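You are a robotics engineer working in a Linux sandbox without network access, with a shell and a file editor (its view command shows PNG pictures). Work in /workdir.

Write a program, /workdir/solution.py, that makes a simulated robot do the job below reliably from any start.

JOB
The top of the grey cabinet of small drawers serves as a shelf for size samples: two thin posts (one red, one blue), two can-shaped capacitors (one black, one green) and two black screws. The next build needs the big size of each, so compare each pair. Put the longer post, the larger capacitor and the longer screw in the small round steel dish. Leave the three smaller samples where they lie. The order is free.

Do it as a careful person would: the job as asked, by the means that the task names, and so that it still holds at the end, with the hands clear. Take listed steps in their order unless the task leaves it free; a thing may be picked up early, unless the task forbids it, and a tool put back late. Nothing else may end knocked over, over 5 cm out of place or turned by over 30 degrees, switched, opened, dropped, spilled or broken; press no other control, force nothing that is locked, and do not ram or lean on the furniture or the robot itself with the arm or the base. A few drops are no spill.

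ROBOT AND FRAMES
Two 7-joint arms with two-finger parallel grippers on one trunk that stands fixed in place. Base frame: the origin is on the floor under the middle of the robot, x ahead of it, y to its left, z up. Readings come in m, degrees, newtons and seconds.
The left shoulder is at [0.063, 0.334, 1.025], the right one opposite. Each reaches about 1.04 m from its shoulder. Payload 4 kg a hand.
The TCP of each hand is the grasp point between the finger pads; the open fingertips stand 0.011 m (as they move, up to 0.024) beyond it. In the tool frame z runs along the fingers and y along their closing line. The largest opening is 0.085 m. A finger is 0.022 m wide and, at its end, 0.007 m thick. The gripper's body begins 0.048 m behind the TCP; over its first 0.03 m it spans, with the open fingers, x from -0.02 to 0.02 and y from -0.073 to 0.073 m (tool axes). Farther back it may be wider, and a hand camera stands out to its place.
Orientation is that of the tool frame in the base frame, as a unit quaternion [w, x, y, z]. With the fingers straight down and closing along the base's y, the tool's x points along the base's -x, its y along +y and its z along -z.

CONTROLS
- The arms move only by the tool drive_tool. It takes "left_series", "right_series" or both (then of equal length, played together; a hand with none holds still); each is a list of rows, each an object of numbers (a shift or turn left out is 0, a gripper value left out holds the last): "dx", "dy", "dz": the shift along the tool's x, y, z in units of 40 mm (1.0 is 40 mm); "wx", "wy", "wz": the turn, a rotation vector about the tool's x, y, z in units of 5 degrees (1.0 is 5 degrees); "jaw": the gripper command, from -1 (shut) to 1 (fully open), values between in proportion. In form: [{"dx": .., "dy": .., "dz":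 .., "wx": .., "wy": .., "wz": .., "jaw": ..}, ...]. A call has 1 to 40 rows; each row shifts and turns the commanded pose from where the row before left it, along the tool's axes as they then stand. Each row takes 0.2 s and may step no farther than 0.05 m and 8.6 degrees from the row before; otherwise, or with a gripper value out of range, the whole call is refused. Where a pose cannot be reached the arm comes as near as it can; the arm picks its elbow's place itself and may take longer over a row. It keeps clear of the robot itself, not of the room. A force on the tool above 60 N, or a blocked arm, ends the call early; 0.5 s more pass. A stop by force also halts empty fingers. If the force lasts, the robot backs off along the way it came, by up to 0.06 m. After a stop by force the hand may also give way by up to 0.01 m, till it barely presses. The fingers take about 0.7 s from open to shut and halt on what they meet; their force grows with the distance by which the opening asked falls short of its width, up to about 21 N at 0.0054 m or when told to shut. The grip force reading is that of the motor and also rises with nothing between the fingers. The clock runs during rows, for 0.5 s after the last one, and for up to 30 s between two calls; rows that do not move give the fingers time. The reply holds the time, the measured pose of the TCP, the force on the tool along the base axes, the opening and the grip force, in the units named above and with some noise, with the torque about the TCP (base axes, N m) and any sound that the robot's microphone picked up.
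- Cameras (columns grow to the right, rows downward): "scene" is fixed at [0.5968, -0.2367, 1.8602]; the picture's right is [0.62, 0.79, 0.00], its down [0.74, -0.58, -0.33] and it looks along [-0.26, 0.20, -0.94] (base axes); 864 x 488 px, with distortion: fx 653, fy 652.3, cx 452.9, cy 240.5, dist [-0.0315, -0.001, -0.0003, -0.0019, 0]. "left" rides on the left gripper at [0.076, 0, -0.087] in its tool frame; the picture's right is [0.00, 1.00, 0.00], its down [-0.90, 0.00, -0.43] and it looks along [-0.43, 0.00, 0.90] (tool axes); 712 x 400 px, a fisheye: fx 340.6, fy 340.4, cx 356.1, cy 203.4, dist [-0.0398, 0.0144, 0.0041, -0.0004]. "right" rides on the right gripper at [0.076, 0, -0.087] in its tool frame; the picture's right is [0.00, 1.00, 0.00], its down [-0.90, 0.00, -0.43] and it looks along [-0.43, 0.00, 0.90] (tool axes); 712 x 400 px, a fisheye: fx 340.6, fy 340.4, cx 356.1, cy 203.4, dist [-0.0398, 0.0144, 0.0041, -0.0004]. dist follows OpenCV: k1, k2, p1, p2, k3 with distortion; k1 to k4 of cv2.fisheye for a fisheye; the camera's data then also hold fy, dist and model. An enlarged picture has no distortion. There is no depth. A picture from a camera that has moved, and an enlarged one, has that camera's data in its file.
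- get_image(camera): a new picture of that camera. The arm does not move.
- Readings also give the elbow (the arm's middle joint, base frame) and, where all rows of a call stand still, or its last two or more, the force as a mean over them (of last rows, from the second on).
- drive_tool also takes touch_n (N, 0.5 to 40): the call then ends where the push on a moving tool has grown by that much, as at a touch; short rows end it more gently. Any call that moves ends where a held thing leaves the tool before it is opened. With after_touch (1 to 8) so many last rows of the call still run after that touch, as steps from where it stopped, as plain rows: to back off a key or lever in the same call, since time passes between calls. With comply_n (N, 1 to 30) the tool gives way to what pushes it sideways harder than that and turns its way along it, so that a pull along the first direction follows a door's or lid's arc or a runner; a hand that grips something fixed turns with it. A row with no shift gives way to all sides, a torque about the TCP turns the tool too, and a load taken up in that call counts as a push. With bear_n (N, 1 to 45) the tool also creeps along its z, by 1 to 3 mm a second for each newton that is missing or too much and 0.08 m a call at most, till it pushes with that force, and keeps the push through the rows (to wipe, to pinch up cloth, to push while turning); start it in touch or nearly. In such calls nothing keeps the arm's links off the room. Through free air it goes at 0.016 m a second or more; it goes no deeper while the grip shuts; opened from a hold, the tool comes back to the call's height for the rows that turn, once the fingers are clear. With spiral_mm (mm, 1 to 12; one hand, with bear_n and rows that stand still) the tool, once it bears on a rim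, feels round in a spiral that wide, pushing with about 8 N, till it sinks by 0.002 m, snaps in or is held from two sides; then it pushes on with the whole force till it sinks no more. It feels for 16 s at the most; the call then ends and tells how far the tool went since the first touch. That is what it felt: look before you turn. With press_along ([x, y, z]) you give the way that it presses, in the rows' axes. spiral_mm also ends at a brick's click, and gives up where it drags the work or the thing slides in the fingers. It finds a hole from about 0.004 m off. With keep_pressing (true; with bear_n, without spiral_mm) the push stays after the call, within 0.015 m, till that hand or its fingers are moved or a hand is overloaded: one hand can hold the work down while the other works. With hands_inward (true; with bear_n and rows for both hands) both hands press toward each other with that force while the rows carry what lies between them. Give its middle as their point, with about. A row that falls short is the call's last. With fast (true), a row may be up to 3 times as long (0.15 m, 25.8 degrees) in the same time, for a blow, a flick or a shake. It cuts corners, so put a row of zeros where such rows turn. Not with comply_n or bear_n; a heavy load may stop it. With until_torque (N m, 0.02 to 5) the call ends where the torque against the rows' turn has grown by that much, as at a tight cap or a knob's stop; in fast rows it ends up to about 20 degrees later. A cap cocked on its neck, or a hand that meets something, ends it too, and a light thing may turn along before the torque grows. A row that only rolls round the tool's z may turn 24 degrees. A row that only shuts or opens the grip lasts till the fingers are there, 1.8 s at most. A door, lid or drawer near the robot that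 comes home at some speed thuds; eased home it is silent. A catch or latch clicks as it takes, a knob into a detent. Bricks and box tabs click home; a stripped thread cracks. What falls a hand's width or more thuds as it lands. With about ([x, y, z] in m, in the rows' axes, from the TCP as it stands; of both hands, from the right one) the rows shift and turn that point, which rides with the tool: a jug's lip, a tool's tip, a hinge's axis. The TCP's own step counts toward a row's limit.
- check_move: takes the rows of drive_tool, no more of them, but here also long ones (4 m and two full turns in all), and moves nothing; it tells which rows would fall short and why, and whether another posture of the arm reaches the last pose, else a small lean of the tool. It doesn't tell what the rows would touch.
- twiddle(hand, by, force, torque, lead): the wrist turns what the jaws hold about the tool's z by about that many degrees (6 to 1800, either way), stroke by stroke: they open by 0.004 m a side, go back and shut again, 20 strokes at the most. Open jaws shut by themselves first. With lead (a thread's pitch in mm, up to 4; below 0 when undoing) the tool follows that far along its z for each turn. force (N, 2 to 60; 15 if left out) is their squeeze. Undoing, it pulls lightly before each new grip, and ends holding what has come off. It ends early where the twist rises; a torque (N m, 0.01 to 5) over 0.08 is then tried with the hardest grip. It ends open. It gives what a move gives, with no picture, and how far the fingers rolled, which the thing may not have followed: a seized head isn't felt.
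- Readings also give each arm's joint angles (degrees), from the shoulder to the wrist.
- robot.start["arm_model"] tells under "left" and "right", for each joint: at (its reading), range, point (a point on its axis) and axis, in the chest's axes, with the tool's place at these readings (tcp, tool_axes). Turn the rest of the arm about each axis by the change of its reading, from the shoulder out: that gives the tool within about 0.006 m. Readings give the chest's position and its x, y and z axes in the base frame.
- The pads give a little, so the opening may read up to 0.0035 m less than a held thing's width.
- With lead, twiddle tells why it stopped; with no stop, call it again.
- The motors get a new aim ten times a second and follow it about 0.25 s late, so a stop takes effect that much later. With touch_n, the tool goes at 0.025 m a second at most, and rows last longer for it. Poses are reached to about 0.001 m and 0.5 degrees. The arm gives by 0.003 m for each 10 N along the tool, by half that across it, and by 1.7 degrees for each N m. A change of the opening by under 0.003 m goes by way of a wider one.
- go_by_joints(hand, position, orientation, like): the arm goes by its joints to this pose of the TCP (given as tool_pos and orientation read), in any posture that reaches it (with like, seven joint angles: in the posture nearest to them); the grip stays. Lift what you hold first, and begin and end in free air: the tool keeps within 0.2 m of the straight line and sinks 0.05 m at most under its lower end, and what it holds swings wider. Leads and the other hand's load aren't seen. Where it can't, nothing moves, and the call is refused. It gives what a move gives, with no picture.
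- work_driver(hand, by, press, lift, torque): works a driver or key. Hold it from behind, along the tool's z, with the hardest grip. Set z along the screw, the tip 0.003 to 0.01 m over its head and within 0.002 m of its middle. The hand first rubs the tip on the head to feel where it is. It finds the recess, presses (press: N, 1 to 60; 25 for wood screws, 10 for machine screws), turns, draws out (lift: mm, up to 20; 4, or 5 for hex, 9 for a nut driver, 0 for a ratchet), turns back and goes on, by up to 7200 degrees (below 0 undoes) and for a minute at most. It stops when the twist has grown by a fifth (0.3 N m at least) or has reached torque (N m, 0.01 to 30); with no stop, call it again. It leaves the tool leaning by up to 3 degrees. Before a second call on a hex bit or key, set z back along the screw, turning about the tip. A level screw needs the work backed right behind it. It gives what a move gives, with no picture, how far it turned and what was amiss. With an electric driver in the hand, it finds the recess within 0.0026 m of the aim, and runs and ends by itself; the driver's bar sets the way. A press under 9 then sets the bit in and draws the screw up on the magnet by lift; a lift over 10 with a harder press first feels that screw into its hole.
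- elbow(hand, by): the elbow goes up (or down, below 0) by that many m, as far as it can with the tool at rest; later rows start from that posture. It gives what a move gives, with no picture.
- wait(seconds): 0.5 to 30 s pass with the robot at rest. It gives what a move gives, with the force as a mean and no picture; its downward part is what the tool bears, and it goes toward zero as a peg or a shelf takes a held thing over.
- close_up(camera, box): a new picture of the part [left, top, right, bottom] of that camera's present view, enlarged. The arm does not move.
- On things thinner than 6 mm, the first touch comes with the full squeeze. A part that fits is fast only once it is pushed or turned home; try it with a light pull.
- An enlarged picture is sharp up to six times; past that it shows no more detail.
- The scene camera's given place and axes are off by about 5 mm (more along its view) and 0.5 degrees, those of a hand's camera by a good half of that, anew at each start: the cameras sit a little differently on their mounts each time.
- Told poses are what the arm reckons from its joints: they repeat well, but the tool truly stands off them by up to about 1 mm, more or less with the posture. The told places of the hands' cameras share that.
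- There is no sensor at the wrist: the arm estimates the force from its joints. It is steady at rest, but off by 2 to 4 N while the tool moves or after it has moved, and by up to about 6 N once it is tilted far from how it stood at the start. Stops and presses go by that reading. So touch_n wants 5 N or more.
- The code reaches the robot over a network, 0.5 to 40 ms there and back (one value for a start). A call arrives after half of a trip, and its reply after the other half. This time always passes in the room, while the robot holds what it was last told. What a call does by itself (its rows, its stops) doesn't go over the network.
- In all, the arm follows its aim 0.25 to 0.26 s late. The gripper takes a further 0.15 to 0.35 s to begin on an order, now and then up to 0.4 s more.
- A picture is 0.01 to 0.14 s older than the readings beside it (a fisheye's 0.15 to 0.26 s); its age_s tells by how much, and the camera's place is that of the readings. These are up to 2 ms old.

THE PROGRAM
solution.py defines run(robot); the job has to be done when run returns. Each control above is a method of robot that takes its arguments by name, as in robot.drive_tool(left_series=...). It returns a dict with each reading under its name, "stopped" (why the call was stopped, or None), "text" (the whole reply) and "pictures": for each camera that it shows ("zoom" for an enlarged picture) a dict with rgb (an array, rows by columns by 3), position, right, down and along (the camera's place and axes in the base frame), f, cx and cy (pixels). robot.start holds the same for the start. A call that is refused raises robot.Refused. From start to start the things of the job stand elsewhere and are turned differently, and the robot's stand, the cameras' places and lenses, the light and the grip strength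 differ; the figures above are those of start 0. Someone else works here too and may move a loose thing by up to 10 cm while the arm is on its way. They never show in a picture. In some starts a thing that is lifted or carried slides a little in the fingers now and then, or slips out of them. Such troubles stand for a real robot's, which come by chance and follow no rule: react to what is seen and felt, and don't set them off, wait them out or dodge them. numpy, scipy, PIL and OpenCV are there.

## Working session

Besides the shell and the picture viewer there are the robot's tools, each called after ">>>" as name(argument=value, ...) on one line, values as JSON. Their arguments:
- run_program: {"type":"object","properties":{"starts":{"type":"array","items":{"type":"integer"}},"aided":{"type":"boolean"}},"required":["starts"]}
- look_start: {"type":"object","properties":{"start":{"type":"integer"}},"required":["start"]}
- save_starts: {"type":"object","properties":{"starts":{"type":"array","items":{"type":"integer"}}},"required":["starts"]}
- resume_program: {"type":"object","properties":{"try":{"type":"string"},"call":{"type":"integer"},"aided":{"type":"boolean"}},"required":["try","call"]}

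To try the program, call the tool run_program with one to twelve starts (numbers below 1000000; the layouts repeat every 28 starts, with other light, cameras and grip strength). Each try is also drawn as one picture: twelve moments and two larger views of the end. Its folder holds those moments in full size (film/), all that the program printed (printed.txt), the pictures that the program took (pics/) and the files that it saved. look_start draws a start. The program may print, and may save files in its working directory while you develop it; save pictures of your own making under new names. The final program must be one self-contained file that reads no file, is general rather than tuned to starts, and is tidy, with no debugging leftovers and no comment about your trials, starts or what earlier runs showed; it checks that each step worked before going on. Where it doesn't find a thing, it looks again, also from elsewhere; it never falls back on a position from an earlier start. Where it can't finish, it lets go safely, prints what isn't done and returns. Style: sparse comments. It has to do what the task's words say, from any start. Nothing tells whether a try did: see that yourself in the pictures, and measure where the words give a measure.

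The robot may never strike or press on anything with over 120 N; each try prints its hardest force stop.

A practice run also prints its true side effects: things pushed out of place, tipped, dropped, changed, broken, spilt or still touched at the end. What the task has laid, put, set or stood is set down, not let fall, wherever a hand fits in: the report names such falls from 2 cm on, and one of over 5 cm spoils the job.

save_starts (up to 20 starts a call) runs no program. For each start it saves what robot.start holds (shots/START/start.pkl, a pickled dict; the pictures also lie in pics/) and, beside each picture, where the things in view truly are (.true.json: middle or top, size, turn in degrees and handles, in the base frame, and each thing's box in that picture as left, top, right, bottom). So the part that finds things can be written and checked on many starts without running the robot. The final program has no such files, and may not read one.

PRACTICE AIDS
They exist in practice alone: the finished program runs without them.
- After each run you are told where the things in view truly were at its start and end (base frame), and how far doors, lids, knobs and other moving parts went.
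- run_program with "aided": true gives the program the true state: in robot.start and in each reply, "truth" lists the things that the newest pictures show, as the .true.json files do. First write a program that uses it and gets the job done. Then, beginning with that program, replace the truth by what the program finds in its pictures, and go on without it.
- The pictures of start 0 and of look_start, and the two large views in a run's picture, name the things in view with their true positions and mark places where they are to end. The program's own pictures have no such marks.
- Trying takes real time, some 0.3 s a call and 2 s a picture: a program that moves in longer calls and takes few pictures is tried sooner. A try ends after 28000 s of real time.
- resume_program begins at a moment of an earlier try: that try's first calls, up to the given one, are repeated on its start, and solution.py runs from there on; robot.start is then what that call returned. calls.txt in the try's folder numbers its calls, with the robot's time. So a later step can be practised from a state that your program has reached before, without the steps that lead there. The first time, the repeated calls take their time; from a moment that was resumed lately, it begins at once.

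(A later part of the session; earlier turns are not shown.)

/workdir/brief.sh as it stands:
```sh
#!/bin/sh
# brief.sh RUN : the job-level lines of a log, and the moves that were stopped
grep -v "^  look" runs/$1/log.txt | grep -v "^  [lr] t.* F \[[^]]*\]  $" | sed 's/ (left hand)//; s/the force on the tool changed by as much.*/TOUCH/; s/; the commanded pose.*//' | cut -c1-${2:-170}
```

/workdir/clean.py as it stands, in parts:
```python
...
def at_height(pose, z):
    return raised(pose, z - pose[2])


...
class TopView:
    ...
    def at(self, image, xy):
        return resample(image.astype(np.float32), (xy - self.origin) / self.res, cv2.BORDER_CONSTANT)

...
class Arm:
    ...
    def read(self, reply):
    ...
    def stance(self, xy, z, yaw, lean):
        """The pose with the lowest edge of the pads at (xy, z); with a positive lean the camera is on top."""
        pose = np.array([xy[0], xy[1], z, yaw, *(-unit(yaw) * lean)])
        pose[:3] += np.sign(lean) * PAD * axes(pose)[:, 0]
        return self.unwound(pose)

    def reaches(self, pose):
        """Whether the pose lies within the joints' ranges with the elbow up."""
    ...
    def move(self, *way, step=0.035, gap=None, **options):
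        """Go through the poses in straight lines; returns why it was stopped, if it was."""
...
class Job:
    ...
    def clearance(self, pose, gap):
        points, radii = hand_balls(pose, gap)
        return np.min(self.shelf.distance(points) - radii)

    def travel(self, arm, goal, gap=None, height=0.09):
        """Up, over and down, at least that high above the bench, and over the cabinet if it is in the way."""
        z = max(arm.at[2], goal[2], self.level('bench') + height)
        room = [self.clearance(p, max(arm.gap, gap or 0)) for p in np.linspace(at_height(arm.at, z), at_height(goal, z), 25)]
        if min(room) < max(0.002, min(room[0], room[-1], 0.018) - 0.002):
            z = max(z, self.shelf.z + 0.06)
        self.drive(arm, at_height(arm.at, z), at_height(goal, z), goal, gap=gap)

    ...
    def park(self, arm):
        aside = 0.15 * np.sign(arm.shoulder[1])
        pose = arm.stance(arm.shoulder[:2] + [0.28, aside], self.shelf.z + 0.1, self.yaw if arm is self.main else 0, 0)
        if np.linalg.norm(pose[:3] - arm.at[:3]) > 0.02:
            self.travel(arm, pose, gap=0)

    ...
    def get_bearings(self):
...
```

>>> run_program(starts=[0], aided=true)

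```text
start 0: the program ran to its end; ended at 585 s after 406 calls; force stops 0; side effects: none; picture: runs/012_start0/film.png
truly, at the start (base frame, m): long standoff middle [0.491, -0.078, 1.053], turned -90.0 degrees; steel parts dish middle [0.532, 0.2, 0.759], turned 26.0 degrees; large capacitor middle [0.492, -0.171, 1.056], turned -90.0 degrees; long screw middle [0.491, -0.274, 1.053], turned -90.0 degrees; ferrite ring middle [0.46, -0.234, 0.983], turned -84.0 degrees; small capacitor middle [0.551, -0.227, 1.054], turned -90.0 degrees; short standoff middle [0.551, -0.13, 1.053], turned -90.0 degrees; SPACERS drawer middle [0.514, -0.152, 0.999], slid to 0.0 (shut 0.0, open 0.125); FERRITES drawer middle [0.514, -0.249, 0.999], slid to 0.0 (shut 0.0, open 0.125); SKIDS drawer middle [0.514, -0.055, 0.999], slid to 0.0 (shut 0.0, open 0.125); short screw middle [0.551, -0.323, 1.053], turned -90.0 degrees; plug cover middle [0.46, -0.34, 0.985], turned -100.0 degrees; PLUG CAPS drawer middle [0.514, -0.346, 0.999], slid to 0.0 (shut 0.0, open 0.125); CAPS 1000 drawer middle [0.514, -0.152, 0.926], slid to 0.0 (shut 0.0, open 0.125); WASHERS drawer middle [0.514, -0.249, 0.926], slid to 0.0 (shut 0.0, open 0.125); CAPS 470 drawer middle [0.514, -0.055, 0.926], slid to 0.0 (shut 0.0, open 0.125)
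truly, at the end (base frame, m): long standoff middle [0.491, -0.078, 1.053], turned -90.0 degrees; steel parts dish middle [0.532, 0.2, 0.759], turned 26.0 degrees; large capacitor middle [0.492, -0.171, 1.056], turned -90.0 degrees; long screw middle [0.473, -0.28, 1.052], turned -86.0 degrees; short screw middle [0.551, -0.323, 1.053], turned -90.0 degrees; small capacitor middle [0.551, -0.227, 1.054], turned -90.0 degrees; FERRITES drawer middle [0.514, -0.249, 0.999], slid to 0.0 (shut 0.0, open 0.125); PLUG CAPS drawer middle [0.514, -0.346, 0.999], slid to 0.0 (shut 0.0, open 0.125); ferrite ring middle [0.46, -0.234, 0.983], turned -84.0 degrees; plug cover middle [0.46, -0.34, 0.985], turned -100.0 degrees; SPACERS drawer middle [0.514, -0.152, 0.999], slid to 0.0 (shut 0.0, open 0.125); short standoff middle [0.551, -0.13, 1.053], turned -90.0 degrees; WASHERS drawer middle [0.514, -0.249, 0.926], slid to 0.0 (shut 0.0, open 0.125); GROMMETS drawer middle [0.514, -0.346, 0.926], slid to 0.0 (shut 0.0, open 0.125); small parts cabinet middle [0.52, -0.2, 0.9], turned -90.0 degrees; CAPS 1000 drawer middle [0.514, -0.152, 0.926], slid to 0.0 (shut 0.0, open 0.125)
truly, parts that move: SPACERS drawer slides from 0 (shut) to 125 (open) mm: 0 at the start, 0 to 0 on the way, 0 at the end; FERRITES drawer slides from 0 (shut) to 125 (open) mm: 0 at the start, 0 to 0 on the way, 0 at the end; SKIDS drawer slides from 0 (shut) to 125 (open) mm: 0 at the start, 0 to 0 on the way, 0 at the end; PLUG CAPS drawer slides from 0 (shut) to 125 (open) mm: 0 at the start, 0 to 0 on the way, 0 at the end; CAPS 1000 drawer slides from 0 (shut) to 125 (open) mm: 0 at the start, 0 to 0 on the way, 0 at the end; WASHERS drawer slides from 0 (shut) to 125 (open) mm: 0 at the start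, 0 to 0 on the way, 0 at the end; CAPS 470 drawer slides from 0 (shut) to 125 (open) mm: 0 at the start, 0 to 0 on the way, 0 at the end; GROMMETS drawer slides from 0 (shut) to 125 (open) mm: 0 at the start, 0 to 0 on the way, 0 at the end
post: blue 37 mm against red 21 mm
screw: black 32 mm against black 11 mm
capacitor: green 22 mm against black 14 mm
```

```bash
cd /workdir && cat -n $(ls -d runs/*_start0 | tail -1)/exp.txt | sort -k5,5 -k3,3n -k7,7 -s
```

```text
     7	lean 1 dz +0.0 close (0,) touch -0.1 set +0.0 shut +0.2 grip 16.5 gap 2.7 then [2.7, 2.7]
    25	lean 1 dz +0.0 close (0,) touch -0.1 set +0.0 shut +0.1 grip 16.0 gap 2.7 then [2.7, 2.7]
     8	lean 1 dz +0.0 close (0.007,0) touch -0.2 set +0.0 shut +2.9 grip 11.4 gap 0.0 then [0.0]
    26	lean 1 dz +0.0 close (0.007,0) touch -0.2 set +0.0 shut +0.1 grip 16.5 gap 2.7 then [2.7, 2.7]
     9	lean 1 dz +0.0 close (0.007,0.001) touch -0.3 set +0.0 shut +0.3 grip 15.3 gap 2.7 then [2.7, 2.7]
    27	lean 1 dz +0.0 close (0.007,0.001) touch -0.1 set +0.0 shut +0.2 grip 15.3 gap 2.7 then [2.7, 2.7]
     4	lean 10 dz +0.0 close (0,) touch -0.2 set +0.0 shut +0.1 grip 15.8 gap 2.7 then [2.7, 0.0]
    22	lean 10 dz +0.0 close (0,) touch -0.1 set +0.0 shut +0.0 grip 15.9 gap 2.7 then [2.7, 0.0]
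     5	lean 10 dz +0.0 close (0.007,0) touch -0.1 set +0.0 shut +0.2 grip 16.1 gap 2.7 then [2.7, 2.7]
    23	lean 10 dz +0.0 close (0.007,0) touch -0.4 set +0.0 shut +0.1 grip 16.6 gap 2.7 then [2.7, 2.7]
     6	lean 10 dz +0.0 close (0.007,0.001) touch -0.3 set +0.0 shut +0.2 grip 15.9 gap 2.7 then [2.7, 2.7]
    24	lean 10 dz +0.0 close (0.007,0.001) touch -0.1 set +0.0 shut +0.5 grip 15.5 gap 2.7 then [2.7, 2.7]
     1	lean 25 dz +0.0 close (0,) touch -0.4 set +0.0 shut +0.0 grip 16.3 gap 2.7 then [2.7, 2.7]
    19	lean 25 dz +0.0 close (0,) touch -0.4 set +0.0 shut +0.0 grip 16.2 gap 2.7 then [2.7, 2.7]
     2	lean 25 dz +0.0 close (0.007,0) touch -0.3 set +0.0 shut +0.2 grip 16.0 gap 2.7 then [2.7, 2.7]
    20	lean 25 dz +0.0 close (0.007,0) touch -0.5 set +0.0 shut +0.1 grip 7.4 gap 2.7 then [2.7, 2.7]
     3	lean 25 dz +0.0 close (0.007,0.001) touch -0.2 set +0.0 shut +0.0 grip 16.3 gap 2.7 then [2.7, 2.7]
    21	lean 25 dz +0.0 close (0.007,0.001) touch -0.3 set +0.0 shut +0.2 grip 16.0 gap 2.7 then [2.7, 2.7]
    16	lean 1 dz +1.3 close (0,) touch -0.1 set +0.7 shut +3.0 grip 17.2 gap 0.0 then [0.0]
    34	lean 1 dz +1.3 close (0,) touch -0.1 set +0.8 shut +2.8 grip 11.0 gap 0.0 then [0.0]
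    17	lean 1 dz +1.3 close (0.007,0) touch -0.2 set +1.3 shut +1.3 grip 16.0 gap 2.7 then [2.7, 2.7]
    35	lean 1 dz +1.3 close (0.007,0) touch -0.1 set +1.0 shut +3.1 grip 11.4 gap 0.0 then [0.0]
    18	lean 1 dz +1.3 close (0.007,0.001) touch -0.2 set +1.1 shut +3.0 grip 11.0 gap 0.0 then [0.0]
    36	lean 1 dz +1.3 close (0.007,0.001) touch -0.2 set +1.0 shut +2.9 grip 11.2 gap 0.0 then [0.0]
    13	lean 10 dz +1.3 close (0,) touch -0.2 set +1.2 shut +3.1 grip 17.1 gap 0.0 then [0.0]
    31	lean 10 dz +1.3 close (0,) touch -0.1 set +0.9 shut +3.2 grip 16.8 gap 0.0 then [0.0]
    14	lean 10 dz +1.3 close (0.007,0) touch -0.4 set +1.1 shut +3.0 grip 10.8 gap 0.0 then [0.0]
    32	lean 10 dz +1.3 close (0.007,0) touch -0.2 set +1.1 shut +1.1 grip 15.8 gap 2.7 then [2.7, 2.7]
    15	lean 10 dz +1.3 close (0.007,0.001) touch -0.1 set +1.0 shut +3.1 grip 11.0 gap 0.0 then [0.0]
    33	lean 10 dz +1.3 close (0.007,0.001) touch -0.3 set +0.9 shut +0.9 grip 14.7 gap 2.4 then [2.4, 2.4]
    10	lean 25 dz +1.3 close (0,) touch -0.4 set +1.1 shut +1.1 grip 15.6 gap 2.4 then [2.4, 2.7]
    28	lean 25 dz +1.3 close (0,) touch -0.3 set +1.2 shut +2.9 grip 16.8 gap 0.0 then [0.0]
    11	lean 25 dz +1.3 close (0.007,0) touch -0.5 set +1.3 shut +3.2 grip 17.1 gap 0.0 then [0.0]
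    29	lean 25 dz +1.3 close (0.007,0) touch -0.2 set +1.0 shut +1.0 grip 15.8 gap 2.7 then [2.7, 2.7]
    12	lean 25 dz +1.3 close (0.007,0.001) touch -0.3 set +1.2 shut +3.0 grip 11.4 gap 0.0 then [0.0]
    30	lean 25 dz +1.3 close (0.007,0.001) touch -0.3 set +1.0 shut +2.9 grip 16.9 gap 0.0 then [0.0]
```

```bash
cd /workdir
grep -v "^  look" runs/007_start31/log.txt | sed 's/ (left hand)//; s/the force on the tool changed by as much.*/TOUCH/; s/; the commanded pose.*//' | cut -c1-180 | tail -48
```

```text
plan [left <screw bench [0.4171, 0.282] -64> arr] -> <grip [0.4206, 0.275, 0.7552, -63.8691, -11.0106, 22.4448] w0.0028 gap0.0228 room0.0040>
  l t581.6 at [0.42, 0.274, 0.845, -64.061, -10.712, 22.502] err [-0.6, -0.7, -0.5, -0.2, 0.3, 0.1] gap 0.0229 F [-1.6, 0.8, 0.2]  
  l t584.9 at [0.421, 0.275, 0.786, -63.961, -11.055, 22.429] err [0.5, -0.4, 0.4, -0.1, -0.0, -0.0] gap 0.0229 F [-0.5, 0.2, -1.5]  
sight [left <screw bench [0.4185, 0.2795] -65> bench [0.4171, 0.282] 0.0400] -> view
  l t586.7 at [0.421, 0.275, 0.763, -63.961, -11.055, 22.429] err [0.5, 0.0, 0.1, -0.1, -0.0, -0.0] gap 0.0229 F [-0.1, 1.5, -0.2]  
  l t588.8 at [0.422, 0.275, 0.754, -63.961, -11.055, 22.429] err [1.2, 0.1, 21.2, -0.1, -0.0, -0.0] gap 0.0229 F [-1.0, 1.1, -0.1] stopped in row 8: TOUCH
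sight [left <screw bench [0.4186, 0.2795] -65> bench [0.4185, 0.2795] 0.0400] -> view
  l t590.2 at [0.421, 0.276, 0.755, -63.961, -11.055, 22.429] err [-1.0, 0.6, 0.1, 0.0, 0.0, 0.0] gap 0.0229 F [-0.4, 0.5, -0.1]  
  l t591.6 at [0.421, 0.276, 0.755, -63.961, -11.055, 22.429] err  gap 0.0027 F [-0.6, 0.5, 0.0]  
  l t593.5 at [0.422, 0.275, 0.801, -63.799, -11.145, 22.31] err [0.6, -0.4, 0.2, 0.2, -0.1, -0.1] gap 0.0027 F [-0.3, 0.8, -1.2]  
pick <screw bench [0.4186, 0.2795] -65> -> True felt {'shelf': 1.0502, 'dish': 0.7549, 'bench': 0.7506}
  l t595.2 at [0.41, 0.29, 0.801, -71.348, -7.758, 23.053] err [16.7, -35.2, 12.8, 19.2, -8.0, -1.9] gap 0.0027 F [0.3, 1.0, 0.0]  
see_dish False [0.3816, 0.3318]
  l t596.5 at [0.407, 0.302, 0.844, -73.107, -6.874, 23.496] err [24.7, -94.5, 0.5, 17.4, -7.1, -1.5] gap 0.0027 F [0.5, -0.3, -0.8]  
see_dish False [0.3816, 0.3318]
  l t598.0 at [0.405, 0.318, 0.924, -74.794, -5.996, 23.328] err [21.6, -169.2, 0.3, 15.7, -6.2, -1.7] gap 0.0027 F [-0.1, 2.2, -0.5]  
see_dish True [0.3833, 0.3329]
find_dish [] -> None
  l t599.1 at [0.403, 0.317, 0.923, -74.794, -5.996, 23.328] err [7.8, -9.4, 135.0, 15.7, -6.2, -1.7] gap 0.0027 F [0.1, 0.8, -0.8]  
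see_dish True [0.3832, 0.3324]
  l t600.2 at [0.403, 0.317, 0.924, -75.216, -5.909, 23.344] err [7.5, -9.5, 135.2, 15.3, -6.1, -1.7] gap 0.0027 F [0.0, 0.6, -0.1]  
see_dish True [0.3831, 0.3325]
  l t601.2 at [0.403, 0.317, 0.924, -75.287, -5.899, 23.366] err [7.6, -9.6, 135.1, 15.2, -6.1, -1.6] gap 0.0027 F [0.1, 0.0, 0.5]  
see_dish True [0.383, 0.3322]
  l t602.2 at [0.401, 0.316, 0.924, -75.216, -5.909, 23.344] err [6.4, -9.7, 135.2, 15.3, -6.1, -1.7] gap 0.0027 F [-0.2, 1.3, -0.8]  
see_dish True [0.3831, 0.3322]
  l t603.3 at [0.401, 0.316, 0.924, -75.801, -5.627, 23.393] err [5.6, -10.5, 135.2, 14.7, -5.8, -1.6] gap 0.0027 F [0.9, 1.2, -0.2]  
see_dish True [0.3828, 0.3321]
put_in_dish [<screw bench [0.4186, 0.2795] -65> <grip [0.4206, 0.275, 0.7552, -63.8691, -11.0106, 22.4448] w0.0028 gap0.0228 room0.0040>] RAISED Trouble('the screw could not be set
fetch [<screw bench [0.4186, 0.2795] -65>] RAISED Trouble('the screw could not be set down in the dish')
  l t605.9 at [0.422, 0.276, 0.781, -63.799, -11.207, 22.213] err [1.0, 0.2, 0.4, 0.2, -0.2, -0.2] gap 0.0027 F [0.3, 1.1, 1.0]  
  l t609.7 at [0.422, 0.276, 0.755, -63.799, -11.304, 22.271] err [1.5, 0.7, 14.5, 0.2, -0.2, -0.2] gap 0.0027 F [0.3, 0.6, 1.5] stopped in row 16: TOUCH
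  l t610.8 at [0.423, 0.276, 0.756, -63.799, -11.304, 22.271] err [0.2, -0.3, 0.0, 0.0, 0.0, 0.0] gap 0.0027 F [0.6, 1.1, 1.5]  
  l t612.1 at [0.423, 0.276, 0.756, -63.799, -11.304, 22.271] err  gap 0.008 F [0.4, 1.1, 1.5]  
  l t613.8 at [0.423, 0.276, 0.791, -63.799, -11.4, 22.33] err [-0.3, 0.1, -0.4, 0.0, -0.1, 0.1] gap 0.008 F [-0.2, 0.3, 0.2]  
  l t616.9 at [0.411, 0.303, 1.152, -67.121, -9.837, 20.233] err [68.9, -182.1, -0.5, 23.4, -9.8, 20.2] gap 0.0 F [-0.1, 0.9, -0.2]  
  l t617.8 at [0.41, 0.304, 1.152, -67.121, -9.966, 20.043] err [27.1, -93.5, 308.6, 23.4, -10.2, -5.0] gap 0.0 F [1.2, 1.0, 0.7]  
see_dish True [0.3824, 0.3319]
find_dish [] -> None
sight [left <post dish [0.3715, 0.3327] 88> dish [0.3824, 0.3319] 0.0450] -> None
sight [left <screw bench [0.4186, 0.2795] -65> dish [0.3824, 0.3319] 0.0450] -> None
sight [left <capacitor dish [0.3823, 0.3316] 89> dish [0.3824, 0.3319] 0.0450] -> view
  l t619.7 at [0.409, 0.304, 1.151, -67.639, -9.646, 20.204] err [56.2, -73.0, 301.9, 22.9, -9.9, -4.8] gap 0.0 F [0.1, 0.7, -0.5]  
see_dish True [0.3817, 0.332]
sight [left <post dish [0.3707, 0.3329] 88> dish [0.3817, 0.332] 0.0450] -> None
missing [] -> [<post dish [0.3707, 0.3329] 88> <screw bench [0.4186, 0.2795] -65>]
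  l t621.0 at [0.408, 0.304, 1.152, -67.639, -9.74, 20.266] err [65.8, -180.4, -0.8, 22.9, -9.7, 20.3] gap 0.0 F [0.3, 0.8, 0.0]  
cpu 33
```

```bash
cd /workdir && ./brief.sh 007_start32 150 | grep -v "TOUCH" | sed -n '3,75p'
```

```text
sight [left <post shelf [0.4909, -0.081] -90> shelf [0.4921, -0.0765] 0.0700] -> view
plan [left <post shelf [0.4909, -0.081] -90> arr] -> <grip [0.4909, -0.0888, 1.0545, -89.9452, -0.0239, 25.0] w0.0062 gap0.0262 room0.0040>
sight [left <post shelf [0.4909, -0.0786] 90> shelf [0.4909, -0.081] 0.0400] -> view
  l t42.7 at [0.491, -0.089, 1.054, -89.585, -0.254, 24.986] err [0.2, -0.3, 21.7, 0.4, -0.2, -0.0] gap 0.0259 F [2.0, 0.5, 3.3] stopped in row 11: TO
sight [left <post shelf [0.4908, -0.0783] -90> shelf [0.4909, -0.0786] 0.0400] -> view
pick <post shelf [0.4908, -0.0783] -90> -> True felt {'shelf': 1.0508}
  l t49.3 at [0.5, 0.137, 1.055, -89.834, 0.29, 25.322] err [0.6, -63.1, 249.8, 0.2, 0.3, 0.3] gap 0.0 F [4.3, 0.4, 1.4] stopped in row 9: the held th
put_in_dish [<post shelf [0.4908, -0.0783] -90> <grip [0.4909, -0.0888, 1.0545, -89.9452, -0.0239, 25.0] w0.0062 gap0.0262 room0.0040>] -> None
note_slip [left <post shelf [0.4908, -0.0783] -90>] -> None
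sight [left <post shelf [0.4908, -0.0783] -90> shelf [0.4908, -0.0783] 0.0700] -> None
sight [left <post shelf [0.4908, -0.0783] -90> shelf [0.5196, -0.0795] 0.1150] -> None
sight [left <post shelf [0.4908, -0.0783] -90> shelf [0.5196, -0.1985] 0.1150] -> None
sight [left <post shelf [0.4908, -0.0783] -90> shelf [0.5196, -0.3175] 0.1150] -> None
sight [left <post shelf [0.4908, -0.0783] -90> bench [0.3776, -0.0585] 0.1150] -> None
sight [left <post bench [0.5005, 0.1044] 90> bench [0.4296, 0.0805] 0.1150] -> view
see_dish True [0.4351, 0.1324]
sight [left <post bench [0.5002, 0.1047] 90> bench [0.5005, 0.1044] 0.0700] -> view
search [<post bench [0.5002, 0.1047] 90>] -> view
plan [left <post bench [0.5002, 0.1047] 90> arr] -> <grip [0.5001, 0.0895, 0.7568, -90.0721, 0.0315, 25.0] w0.0062 gap0.0262 room0.0040>
sight [left <post bench [0.5002, 0.1064] 90> bench [0.5002, 0.1047] 0.0400] -> view
  l t82.9 at [0.501, 0.089, 0.754, -90.083, -0.39, 24.908] err [0.5, -0.6, 19.3, -0.0, -0.4, -0.1] gap 0.0259 F [0.4, -0.2, 5.1] stopped in row 12: TO
sight [left <post bench [0.5, 0.1067] 90> bench [0.5002, 0.1064] 0.0400] -> view
pick <post bench [0.5, 0.1067] 90> -> True felt {'shelf': 1.0508, 'bench': 0.7507}
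see_dish True [0.4364, 0.1317]
  l t94.0 at [0.424, 0.116, 0.759, -90.0, -0.082, 24.733] err [-0.0, -0.2, 20.0, 0.0, -0.1, -0.3] gap 0.0053 F [2.1, 1.1, 3.6] stopped in row 12: TOUC
see_dish False [0.4364, 0.1317]
see_dish True [0.436, 0.1316]
see_dish False [0.436, 0.1316]
see_dish True [0.4359, 0.1319]
see_dish False [0.4359, 0.1319]
see_dish True [0.4361, 0.1319]
  l t118.3 at [0.424, 0.117, 0.759, -90.083, -0.064, 24.75] err [-0.1, 0.4, 19.9, -0.1, -0.1, -0.3] gap 0.0053 F [2.7, 0.4, 3.4] stopped in row 12: TO
see_dish True [0.4361, 0.1366]
put_in_dish [<post dish [0.4241, 0.131] 90> <grip [0.5001, 0.0895, 0.7568, -90.0721, 0.0315, 25.0] w0.0062 gap0.0262 room0.0040>] -> None
see_dish True [0.4332, 0.1301]
sight [left <post dish [0.4219, 0.1309] 89> dish [0.4332, 0.1301] 0.0450] -> view
fetch [<post dish [0.4219, 0.1309] 89>] -> None
sight [left <screw shelf [0.491, -0.2766] 89> shelf [0.4926, -0.273] 0.0700] -> view
plan [left <screw shelf [0.491, -0.2766] 89> arr] -> <grip [0.491, -0.2842, 1.0571, -90.6408, 0.3915, 34.9978] w0.0032 gap0.0232 room0.0040>
sight [left <screw shelf [0.4912, -0.2747] 87> shelf [0.491, -0.2766] 0.0400] -> view
sight [left <screw shelf [0.491, -0.2745] 88> shelf [0.4912, -0.2747] 0.0400] -> view
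  l t140.3 at [0.491, -0.284, 1.065, -90.764, 0.317, 35.126] err [-0.1, 0.0, -19.6, -0.0, 0.0, 0.0] gap 0.0 F [3.2, 1.6, 3.8] stopped in row 3: the he
pick <screw shelf [0.491, -0.2745] 88> -> False felt {'shelf': 1.0508, 'bench': 0.7507, 'dish': 0.7548}
note_slip [left <screw shelf [0.491, -0.2745] 88>] -> None
sight [left <screw shelf [0.4922, -0.2768] 87> shelf [0.491, -0.2745] 0.0700] -> view
plan [left <screw shelf [0.4922, -0.2768] 87> arr] -> <grip [0.4918, -0.2844, 1.0571, -92.7695, 1.6912, 34.9591] w0.0032 gap0.0232 room0.0040>
sight [left <screw shelf [0.4926, -0.2748] 84> shelf [0.4922, -0.2768] 0.0400] -> view
sight [left <screw shelf [0.4921, -0.2744] 86> shelf [0.4926, -0.2748] 0.0400] -> view
pick <screw shelf [0.4921, -0.2744] 86> -> True felt {'shelf': 1.0507, 'bench': 0.7507, 'dish': 0.7548}
  l t157.9 at [0.514, 0.089, 1.07, -89.915, -0.603, 35.331] err [14.5, -112.8, 263.3, 0.1, -0.6, 0.3] gap 0.0 F [3.5, 1.8, 2.5] stopped in row 14: the
put_in_dish [<screw shelf [0.4921, -0.2744] 86> <grip [0.4918, -0.2844, 1.0571, -92.7695, 1.6912, 34.9591] w0.0032 gap0.0232 room0.0040>] -> None
note_slip [left <screw shelf [0.4921, -0.2744] 86>] -> None
sight [left <screw shelf [0.4921, -0.2744] 86> shelf [0.4921, -0.2744] 0.0700] -> None
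sight [left <screw shelf [0.4384, -0.339] -90> shelf [0.5196, -0.3175] 0.1150] -> view
sight [left <screw shelf [0.4384, -0.339] -90> shelf [0.4384, -0.339] 0.0700] -> None
sight [left <screw shelf [0.4384, -0.339] -90> shelf [0.4384, -0.339] 0.0700] -> None
sight [left <screw shelf [0.4384, -0.339] -90> shelf [0.5196, -0.1985] 0.1150] -> None
sight [left <screw shelf [0.5286, -0.056] 86> shelf [0.5196, -0.0795] 0.1150] -> view
sight [left <screw shelf [0.5279, -0.0553] 86> shelf [0.5286, -0.056] 0.0700] -> view
search [<screw shelf [0.5279, -0.0553] 86>] -> view
plan [left <screw shelf [0.5279, -0.0553] 86> arr] -> <grip [0.5273, -0.0632, 1.0553, -93.982, 1.7361, 24.9396] w0.0032 gap0.0232 room0.0040>
sight [left <screw shelf [0.5291, -0.0537] 84> shelf [0.5279, -0.0553] 0.0400] -> view
  l t188.3 at [0.529, -0.063, 1.054, -94.316, 1.757, 24.939] err [0.1, 0.0, 20.9, -0.3, 0.0, -0.0] gap 0.0228 F [1.4, 0.7, 4.0] stopped in row 7: TOUC
sight [left <screw shelf [0.5283, -0.0531] 84> shelf [0.5291, -0.0537] 0.0400] -> view
pick <screw shelf [0.5283, -0.0531] 84> -> False felt {'shelf': 1.0507, 'bench': 0.7507, 'dish': 0.7548}
note_slip [left <screw shelf [0.5283, -0.0531] 84>] -> None
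sight [left <screw shelf [0.5319, -0.0562] 85> shelf [0.5283, -0.0531] 0.0700] -> view
plan [left <screw shelf [0.5319, -0.0562] 85> arr] -> <grip [0.5313, -0.064, 1.0553, -94.9742, 2.1677, 24.9058] w0.0032 gap0.0232 room0.0040>
sight [left <screw shelf [0.5328, -0.0542] 83> shelf [0.5319, -0.0562] 0.0400] -> view
  l t201.0 at [0.533, -0.065, 1.054, -95.066, 2.091, 25.088] err [0.7, -0.6, 21.0, -0.1, -0.1, 0.2] gap 0.0228 F [1.1, -0.4, 3.4] stopped in row 8: TO
sight [left <screw shelf [0.5318, -0.0536] 84> shelf [0.5328, -0.0542] 0.0400] -> view
pick <screw shelf [0.5318, -0.0536] 84> -> True felt {'shelf': 1.0507, 'bench': 0.7507, 'dish': 0.7548}
see_dish True [0.4339, 0.1314]
```

```bash
cd /workdir && grep -E " (593|595|581|584)\.[0-9] s" runs/007_start31/calls.txt; python3 -c "
import pickle,numpy as np
s=pickle.load(open('shots/3/start.pkl','rb'))
for side in ('left','right'):
    m=s['arm_model'][side]
    for k,v in m.items(): print(side,k,np.round(v,3).tolist())
"; grep "^plan" runs/007_start31/log.txt | grep bench | cut -c1-150 | sed -n '1p;5p;9p;12p;15,18p'
```

```text
300 581.6 s drive_tool
301 584.9 s drive_tool
302 584.9 s close_up
308 593.5 s drive_tool
309 595.2 s drive_tool
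310 595.3 s close_up
left at [34.42, 9.91, -2.32, 63.54, 0.32, 106.55, 143.4]
left range [[-175.0, 175.0], [-126.0, 126.0], [-175.0, 175.0], [2.0, 145.0], [-175.0, 175.0], [-117.0, 117.0], [-175.0, 175.0]]
left point [[0.06, 0.33, -0.128], [0.063, 0.334, 0.0], [0.096, 0.319, 0.207], [0.123, 0.294, 0.414], [0.279, 0.17, 0.474], [0.361, 0.109, 0.504], [0.36, 0.108, 0.337]]
left axis [[0.0, 0.0, -1.0], [0.565, 0.825, 0.0], [0.142, -0.097, 0.985], [0.598, 0.802, -0.007], [0.77, -0.571, 0.285], [0.596, 0.803, -0.002], [-0.001, -0.001, -1.0]]
plan [left <screw bench [0.468, 0.1494] -14> arr] -> <grip [0.4756, 0.1475, 0.7556, -14.4635, -24.2077, 6.2441] w0.0028 gap0.0228 room0.0040>
plan [left <screw bench [0.4665, 0.1432] -13> arr] -> <grip [0.4741, 0.1414, 0.7556, -13.3166, -24.3278, 5.7583] w0.0028 gap0.0228 room0.0040>
plan [left <screw bench [0.465, 0.1378] -11> arr] -> <grip [0.4727, 0.1363, 0.7556, -10.8957, -24.5493, 4.7256] w0.0028 gap0.0228 room0.0040>
plan [left <screw bench [0.4635, 0.1302] -8> arr] -> <grip [0.4712, 0.1291, 0.7556, -8.3317, -24.7361, 3.6226] w0.0028 gap0.0228 room0.0040>
plan [left <screw bench [0.4633, 0.1138] 5> arr] -> <grip [0.4711, 0.1144, 0.7556, 4.5001, -24.9229, -1.9615] w0.0028 gap0.0228 room0.0040>
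plan [left <screw bench [0.4638, 0.1084] 6> arr] -> <grip [0.4716, 0.1092, 0.7556, 6.2908, -24.8495, -2.7394] w0.0028 gap0.0228 room0.0040>
plan [left <screw bench [0.4647, 0.1048] 8> arr] -> <grip [0.4724, 0.1059, 0.7556, 8.338, -24.7357, -3.6253] w0.0028 gap0.0228 room0.0040>
plan [left <screw bench [0.3994, 0.2923] 5> arr] -> <grip [0.3856, 0.291, 0.7552, 5.4858, 24.8855, 2.39] w0.0028 gap0.0228 room-0.0020>Traceback (most recent call last):
  File "<string>", line 6, in <module>
    for k,v in m.items(): print(side,k,np.round(v,3).tolist())
                                       ~~~~~~~~^^^^^
    return _wrapfunc(a, 'round', decimals=decimals, out=out)
    return _wrapit(obj, method, *args, **kwds)
    result = getattr(arr, method)(*args, **kwds)
numpy._core._exceptions._UFuncOutputCastingError: Cannot cast ufunc 'multiply' output from dtype('float64') to dtype('bool') with casting rule 'same_kind'
```

```bash
cd /workdir && cat > solution.py <<'EOF'
def run(robot):
    s = robot.start
    print([k for k in s], s['left_joint angles'], s['left_elbow'])
    rows = [dict(wz=4.0), dict(dx=-1.0), dict(wz=4.0)]
    r = robot.check_move(left_series=rows)
    print({k: v for k, v in r.items() if k != 'pictures'})
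    r = robot.check_move(left_series=[dict(wz=-4.0)])
    print(r['text'])
    r = robot.drive_tool(left_series=[dict(wz=1.0)] * 5)
    print([k for k in r], r['text'][-420:])
EOF
```

```text
(no output)
```

>>> resume_program(try="007_start31", call=308)

```text
start 31: the program ran to its end; ended at 595 s after 3 calls; force stops 0; side effects: long screw is still touched; picture: runs/013_start31/film.png
truly, at the start (base frame, m): long standoff middle [0.441, -0.078, 1.053], turned -90.0 degrees; steel parts dish middle [0.383, 0.333, 0.759], turned -147.0 degrees; large capacitor middle [0.442, -0.171, 1.056], turned -90.0 degrees; long screw middle [0.441, -0.274, 1.053], turned -90.0 degrees; short standoff middle [0.501, -0.13, 1.053], turned -90.0 degrees; small capacitor middle [0.501, -0.227, 1.054], turned -90.0 degrees; SPACERS drawer middle [0.464, -0.152, 0.999], slid to 0.0 (shut 0.0, open 0.125); landing skid middle [0.41, -0.046, 0.984], turned -91.0 degrees; FERRITES drawer middle [0.464, -0.249, 0.999], slid to 0.0 (shut 0.0, open 0.125); SKIDS drawer middle [0.464, -0.055, 0.999], slid to 0.0 (shut 0.0, open 0.125); short screw middle [0.501, -0.323, 1.053], turned -90.0 degrees; PLUG CAPS drawer middle [0.464, -0.346, 0.999], slid to 0.0 (shut 0.0, open 0.125); CAPS 1000 drawer middle [0.464, -0.152, 0.926], slid to 0.0 (shut 0.0, open 0.125); CAPS 470 drawer middle [0.464, -0.055, 0.926], slid to 0.0 (shut 0.0, open 0.125); WASHERS drawer middle [0.464, -0.249, 0.926], slid to 0.0 (shut 0.0, open 0.125); small parts cabinet middle [0.47, -0.2, 0.9], turned -90.0 degrees
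truly, at the end (base frame, m): long standoff middle [0.372, 0.334, 0.757], turned -91.0 degrees; steel parts dish middle [0.383, 0.333, 0.759], turned -146.0 degrees; large capacitor middle [0.384, 0.333, 0.76], turned -91.0 degrees; long screw middle [0.418, 0.282, 0.797], turned -71.0 degrees; PLUG CAPS drawer middle [0.464, -0.346, 0.999], slid to 0.0 (shut 0.0, open 0.125); short screw middle [0.501, -0.323, 1.053], turned -90.0 degrees; throttle stick gimbal middle [0.679, 0.303, 0.786], turned to -0.0 degrees (shut -22.0, open 22.0); radio controller middle [0.696, 0.261, 0.769], turned -84.0 degrees; pitch stick gimbal middle [0.689, 0.216, 0.786], turned to -0.0 degrees (shut -22.0, open 22.0); battery pack middle [0.66, 0.135, 0.764], turned -4.0 degrees; GROMMETS drawer middle [0.464, -0.346, 0.926], slid to 0.0 (shut 0.0, open 0.125); FERRITES drawer middle [0.464, -0.249, 0.999], slid to 0.0 (shut 0.0, open 0.125); battery pack middle [0.658, 0.078, 0.766], turned 3.0 degrees; small capacitor middle [0.501, -0.227, 1.054], turned -90.0 degrees; M3 x 30 drawer middle [0.464, -0.055, 0.853], slid to 0.0 (shut 0.0, open 0.125); PROP NUTS drawer middle [0.464, -0.055, 0.78], slid to 0.0 (shut 0.0, open 0.125)
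truly, parts that move: SPACERS drawer slides from 0 (shut) to 125 (open) mm: 0 at the start, 0 to 0 on the way, 0 at the end; FERRITES drawer slides from 0 (shut) to 125 (open) mm: 0 at the start, 0 to 0 on the way, 0 at the end; SKIDS drawer slides from 0 (shut) to 125 (open) mm: 0 at the start, 0 to 0 on the way, 0 at the end; PLUG CAPS drawer slides from 0 (shut) to 125 (open) mm: 0 at the start, 0 to 0 on the way, 0 at the end; CAPS 1000 drawer slides from 0 (shut) to 125 (open) mm: 0 at the start, 0 to 0 on the way, 0 at the end; CAPS 470 drawer slides from 0 (shut) to 125 (open) mm: 0 at the start, 0 to 0 on the way, 0 at the end; WASHERS drawer slides from 0 (shut) to 125 (open) mm: 0 at the start, 0 to 0 on the way, 0 at the end; GROMMETS drawer slides from 0 (shut) to 125 (open) mm: 0 at the start, 0 to 0 on the way, 0 at the end
['stopped', 'text', 'time_s', 'left_tool_pos', 'left_orientation', 'left_force', 'left_mean force', 'left_moment', 'left_grip_width', 'left_gripper_force', 'left_joint angles', 'left_elbow', 'right_tool_pos', 'right_orientation', 'right_force', 'right_mean force', 'right_moment', 'right_grip_width', 'right_gripper_force', 'right_joint angles', 'right_elbow', "left joints allow a turn about the tool's z of", 'chest position', 'chest axes', 'pictures', 'arm_model'] [-54.6, 98.2, -114.5, 130.2, -94.5, -89.4, 169.0] [0.29, 0.678, 0.97]
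{'stopped': None, 'text': 'left hand would fall short: row 1, 2, 3 (row 1: joint 6, 7 at its end (1 is at the shoulder); short by 0.001 m and 10.0 degrees; another posture of the arm reaches the last pose)', 'left hand would fall short': 'row 1, 2, 3 (row 1: joint 6, 7 at its end (1 is at the shoulder); short by 0.001 m and 10.0 degrees; another posture of the arm reaches the last pose)'}
every row is in reach
['stopped', 'text', 'time_s', 'left_tool_pos', 'left_orientation', 'left_force', 'left_moment', 'left_grip_width', 'left_gripper_force', 'left_joint angles', 'left_elbow', 'left hand out of reach, approached as far as the arm can', 'right_tool_pos', 'right_orientation', 'right_force', 'right_moment', 'right_grip_width', 'right_gripper_force', 'right_joint angles', 'right_elbow', "left joints allow a turn about the tool's z of", 'chest position', 'chest axes', 'pictures'] right_orientation: [0.001, 1.0, 0.002, 0.001]
right_force: [-1.6, -1.2, -0.3]
right_moment: [0.27, -0.3, -0.08]
right_grip_width: 0.0
right_gripper_force: 34.0
right_joint angles: [2.8, 0.5, 32.5, 82.1, -0.3, 97.3, 29.9]
right_elbow: [0.0681, -0.3359, 1.4461]
left joints allow a turn about the tool's z of: [0.0, -350.0]
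chest position: [0.0, 0.0, 1.0248]
chest axes: [[1.0, 0.0, 0.0], [0.0, 1.0, 0.0], [0.0, 0.0, 1.0]]
```

```bash
cd /workdir
cat > exp_tail.py <<'EOF'

import pickle
_read = Arm.read
def _rd(self, reply):
    self.reply = reply; _read(self, reply)
Arm.read = _rd
def run(robot):
    job = Job(robot)
    job.get_bearings()
    arm = job.main
    out = []
    def state(): return (arm.at.copy(), np.array(arm.reply['left_joint angles']), np.array(arm.reply['left_elbow']), 'out of reach' in arm.reply['text'])
    job.park(arm)
    like = list(arm.reply['left_joint angles']); P, Q = arm.reply['left_tool_pos'], arm.reply['left_orientation']
    for xy in ((0.47, 0.16), (0.38, 0.32), (0.36, 0.14), (0.56, 0.3)):
        std = arm.stance(np.array(xy) + [0, 0.04], 0.85, -90, 25)
        job.travel(arm, std)
        for yaw in (-150, -120, -50, -15, 20, 60):
            for lean in (25, 10, -10, -25):
                pose = arm.stance(np.array(xy), 0.81, yaw, lean)
                if job.clearance(pose, 0.02) < 0.01: continue
                s0 = state()
                arm.move(pose); s1 = state()
                arm.move(std); s2 = state()
                out.append((xy, yaw, lean, arm.reaches(pose), s0, s1, s2))
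                if s2[3] or s2[1][5] < 0 or abs(s2[1][2]) > 90:
                    arm.move(at_height(arm.at, 1.2))
                    try:
                        arm.read(robot.go_by_joints(hand='left', position=list(map(float, np.array(P) + [0, 0, 0.05])), orientation=list(map(float, Q)), like=list(map(float, like))))
                        out.append(('reset', arm.reply['time_s'], state()))
                    except robot.Refused as e:
                        out.append(('refused', str(e), state()))
                    job.travel(arm, std)
    pickle.dump((like, out), open('exp.pkl', 'wb'))
EOF
cat clean.py exp_tail.py > solution.py
```

```text
(no output)
```

>>> run_program(starts=[31], aided=true)

```text
start 31: the program ran to its end; ended at 710 s after 208 calls; force stops 0; side effects: none; picture: runs/014_start31/film.png
truly, at the start (base frame, m): long standoff middle [0.441, -0.078, 1.053], turned -90.0 degrees; steel parts dish middle [0.383, 0.333, 0.759], turned -147.0 degrees; large capacitor middle [0.442, -0.171, 1.056], turned -90.0 degrees; long screw middle [0.441, -0.274, 1.053], turned -90.0 degrees; short standoff middle [0.501, -0.13, 1.053], turned -90.0 degrees; small capacitor middle [0.501, -0.227, 1.054], turned -90.0 degrees; SPACERS drawer middle [0.464, -0.152, 0.999], slid to 0.0 (shut 0.0, open 0.125); landing skid middle [0.41, -0.046, 0.984], turned -91.0 degrees; FERRITES drawer middle [0.464, -0.249, 0.999], slid to 0.0 (shut 0.0, open 0.125); SKIDS drawer middle [0.464, -0.055, 0.999], slid to 0.0 (shut 0.0, open 0.125); short screw middle [0.501, -0.323, 1.053], turned -90.0 degrees; PLUG CAPS drawer middle [0.464, -0.346, 0.999], slid to 0.0 (shut 0.0, open 0.125); CAPS 1000 drawer middle [0.464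, -0.152, 0.926], slid to 0.0 (shut 0.0, open 0.125); CAPS 470 drawer middle [0.464, -0.055, 0.926], slid to 0.0 (shut 0.0, open 0.125); WASHERS drawer middle [0.464, -0.249, 0.926], slid to 0.0 (shut 0.0, open 0.125); small parts cabinet middle [0.47, -0.2, 0.9], turned -90.0 degrees
truly, at the end (base frame, m): long standoff middle [0.441, -0.078, 1.053], turned -90.0 degrees; steel parts dish middle [0.383, 0.333, 0.759], turned -147.0 degrees; large capacitor middle [0.442, -0.171, 1.056], turned -90.0 degrees; long screw middle [0.441, -0.274, 1.053], turned -90.0 degrees; throttle stick gimbal middle [0.679, 0.303, 0.786], turned to -0.0 degrees (shut -22.0, open 22.0); radio controller middle [0.696, 0.261, 0.769], turned -84.0 degrees; pitch stick gimbal middle [0.689, 0.216, 0.786], turned to -0.0 degrees (shut -22.0, open 22.0); battery pack middle [0.66, 0.135, 0.764], turned -4.0 degrees; PLUG CAPS drawer middle [0.464, -0.346, 0.999], slid to 0.0 (shut 0.0, open 0.125); short screw middle [0.501, -0.323, 1.053], turned -90.0 degrees; charge lead socket middle [0.8, 0.249, 0.754], turned 180.0 degrees; black battery wire middle [0.729, 0.135, 0.758]; red battery wire middle [0.728, 0.125, 0.758]; battery pack middle [0.658, 0.078, 0.766], turned 3.0 degrees; orange clockwise propeller middle [0.854, 0.327, 0.755], turned -28.0 degrees; GROMMETS drawer middle [0.464, -0.346, 0.926], slid to 0.0 (shut 0.0, open 0.125)
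truly, parts that move: SPACERS drawer slides from 0 (shut) to 125 (open) mm: 0 at the start, 0 to 0 on the way, 0 at the end; FERRITES drawer slides from 0 (shut) to 125 (open) mm: 0 at the start, 0 to 0 on the way, 0 at the end; SKIDS drawer slides from 0 (shut) to 125 (open) mm: 0 at the start, 0 to 0 on the way, 0 at the end; PLUG CAPS drawer slides from 0 (shut) to 125 (open) mm: 0 at the start, 0 to 0 on the way, 0 at the end; CAPS 1000 drawer slides from 0 (shut) to 125 (open) mm: 0 at the start, 0 to 0 on the way, 0 at the end; CAPS 470 drawer slides from 0 (shut) to 125 (open) mm: 0 at the start, 0 to 0 on the way, 0 at the end; WASHERS drawer slides from 0 (shut) to 125 (open) mm: 0 at the start, 0 to 0 on the way, 0 at the end; GROMMETS drawer slides from 0 (shut) to 125 (open) mm: 0 at the start, 0 to 0 on the way, 0 at the end
post: blue 37 mm against red 21 mm
screw: black 32 mm against black 11 mm
capacitor: green 22 mm against black 14 mm
```

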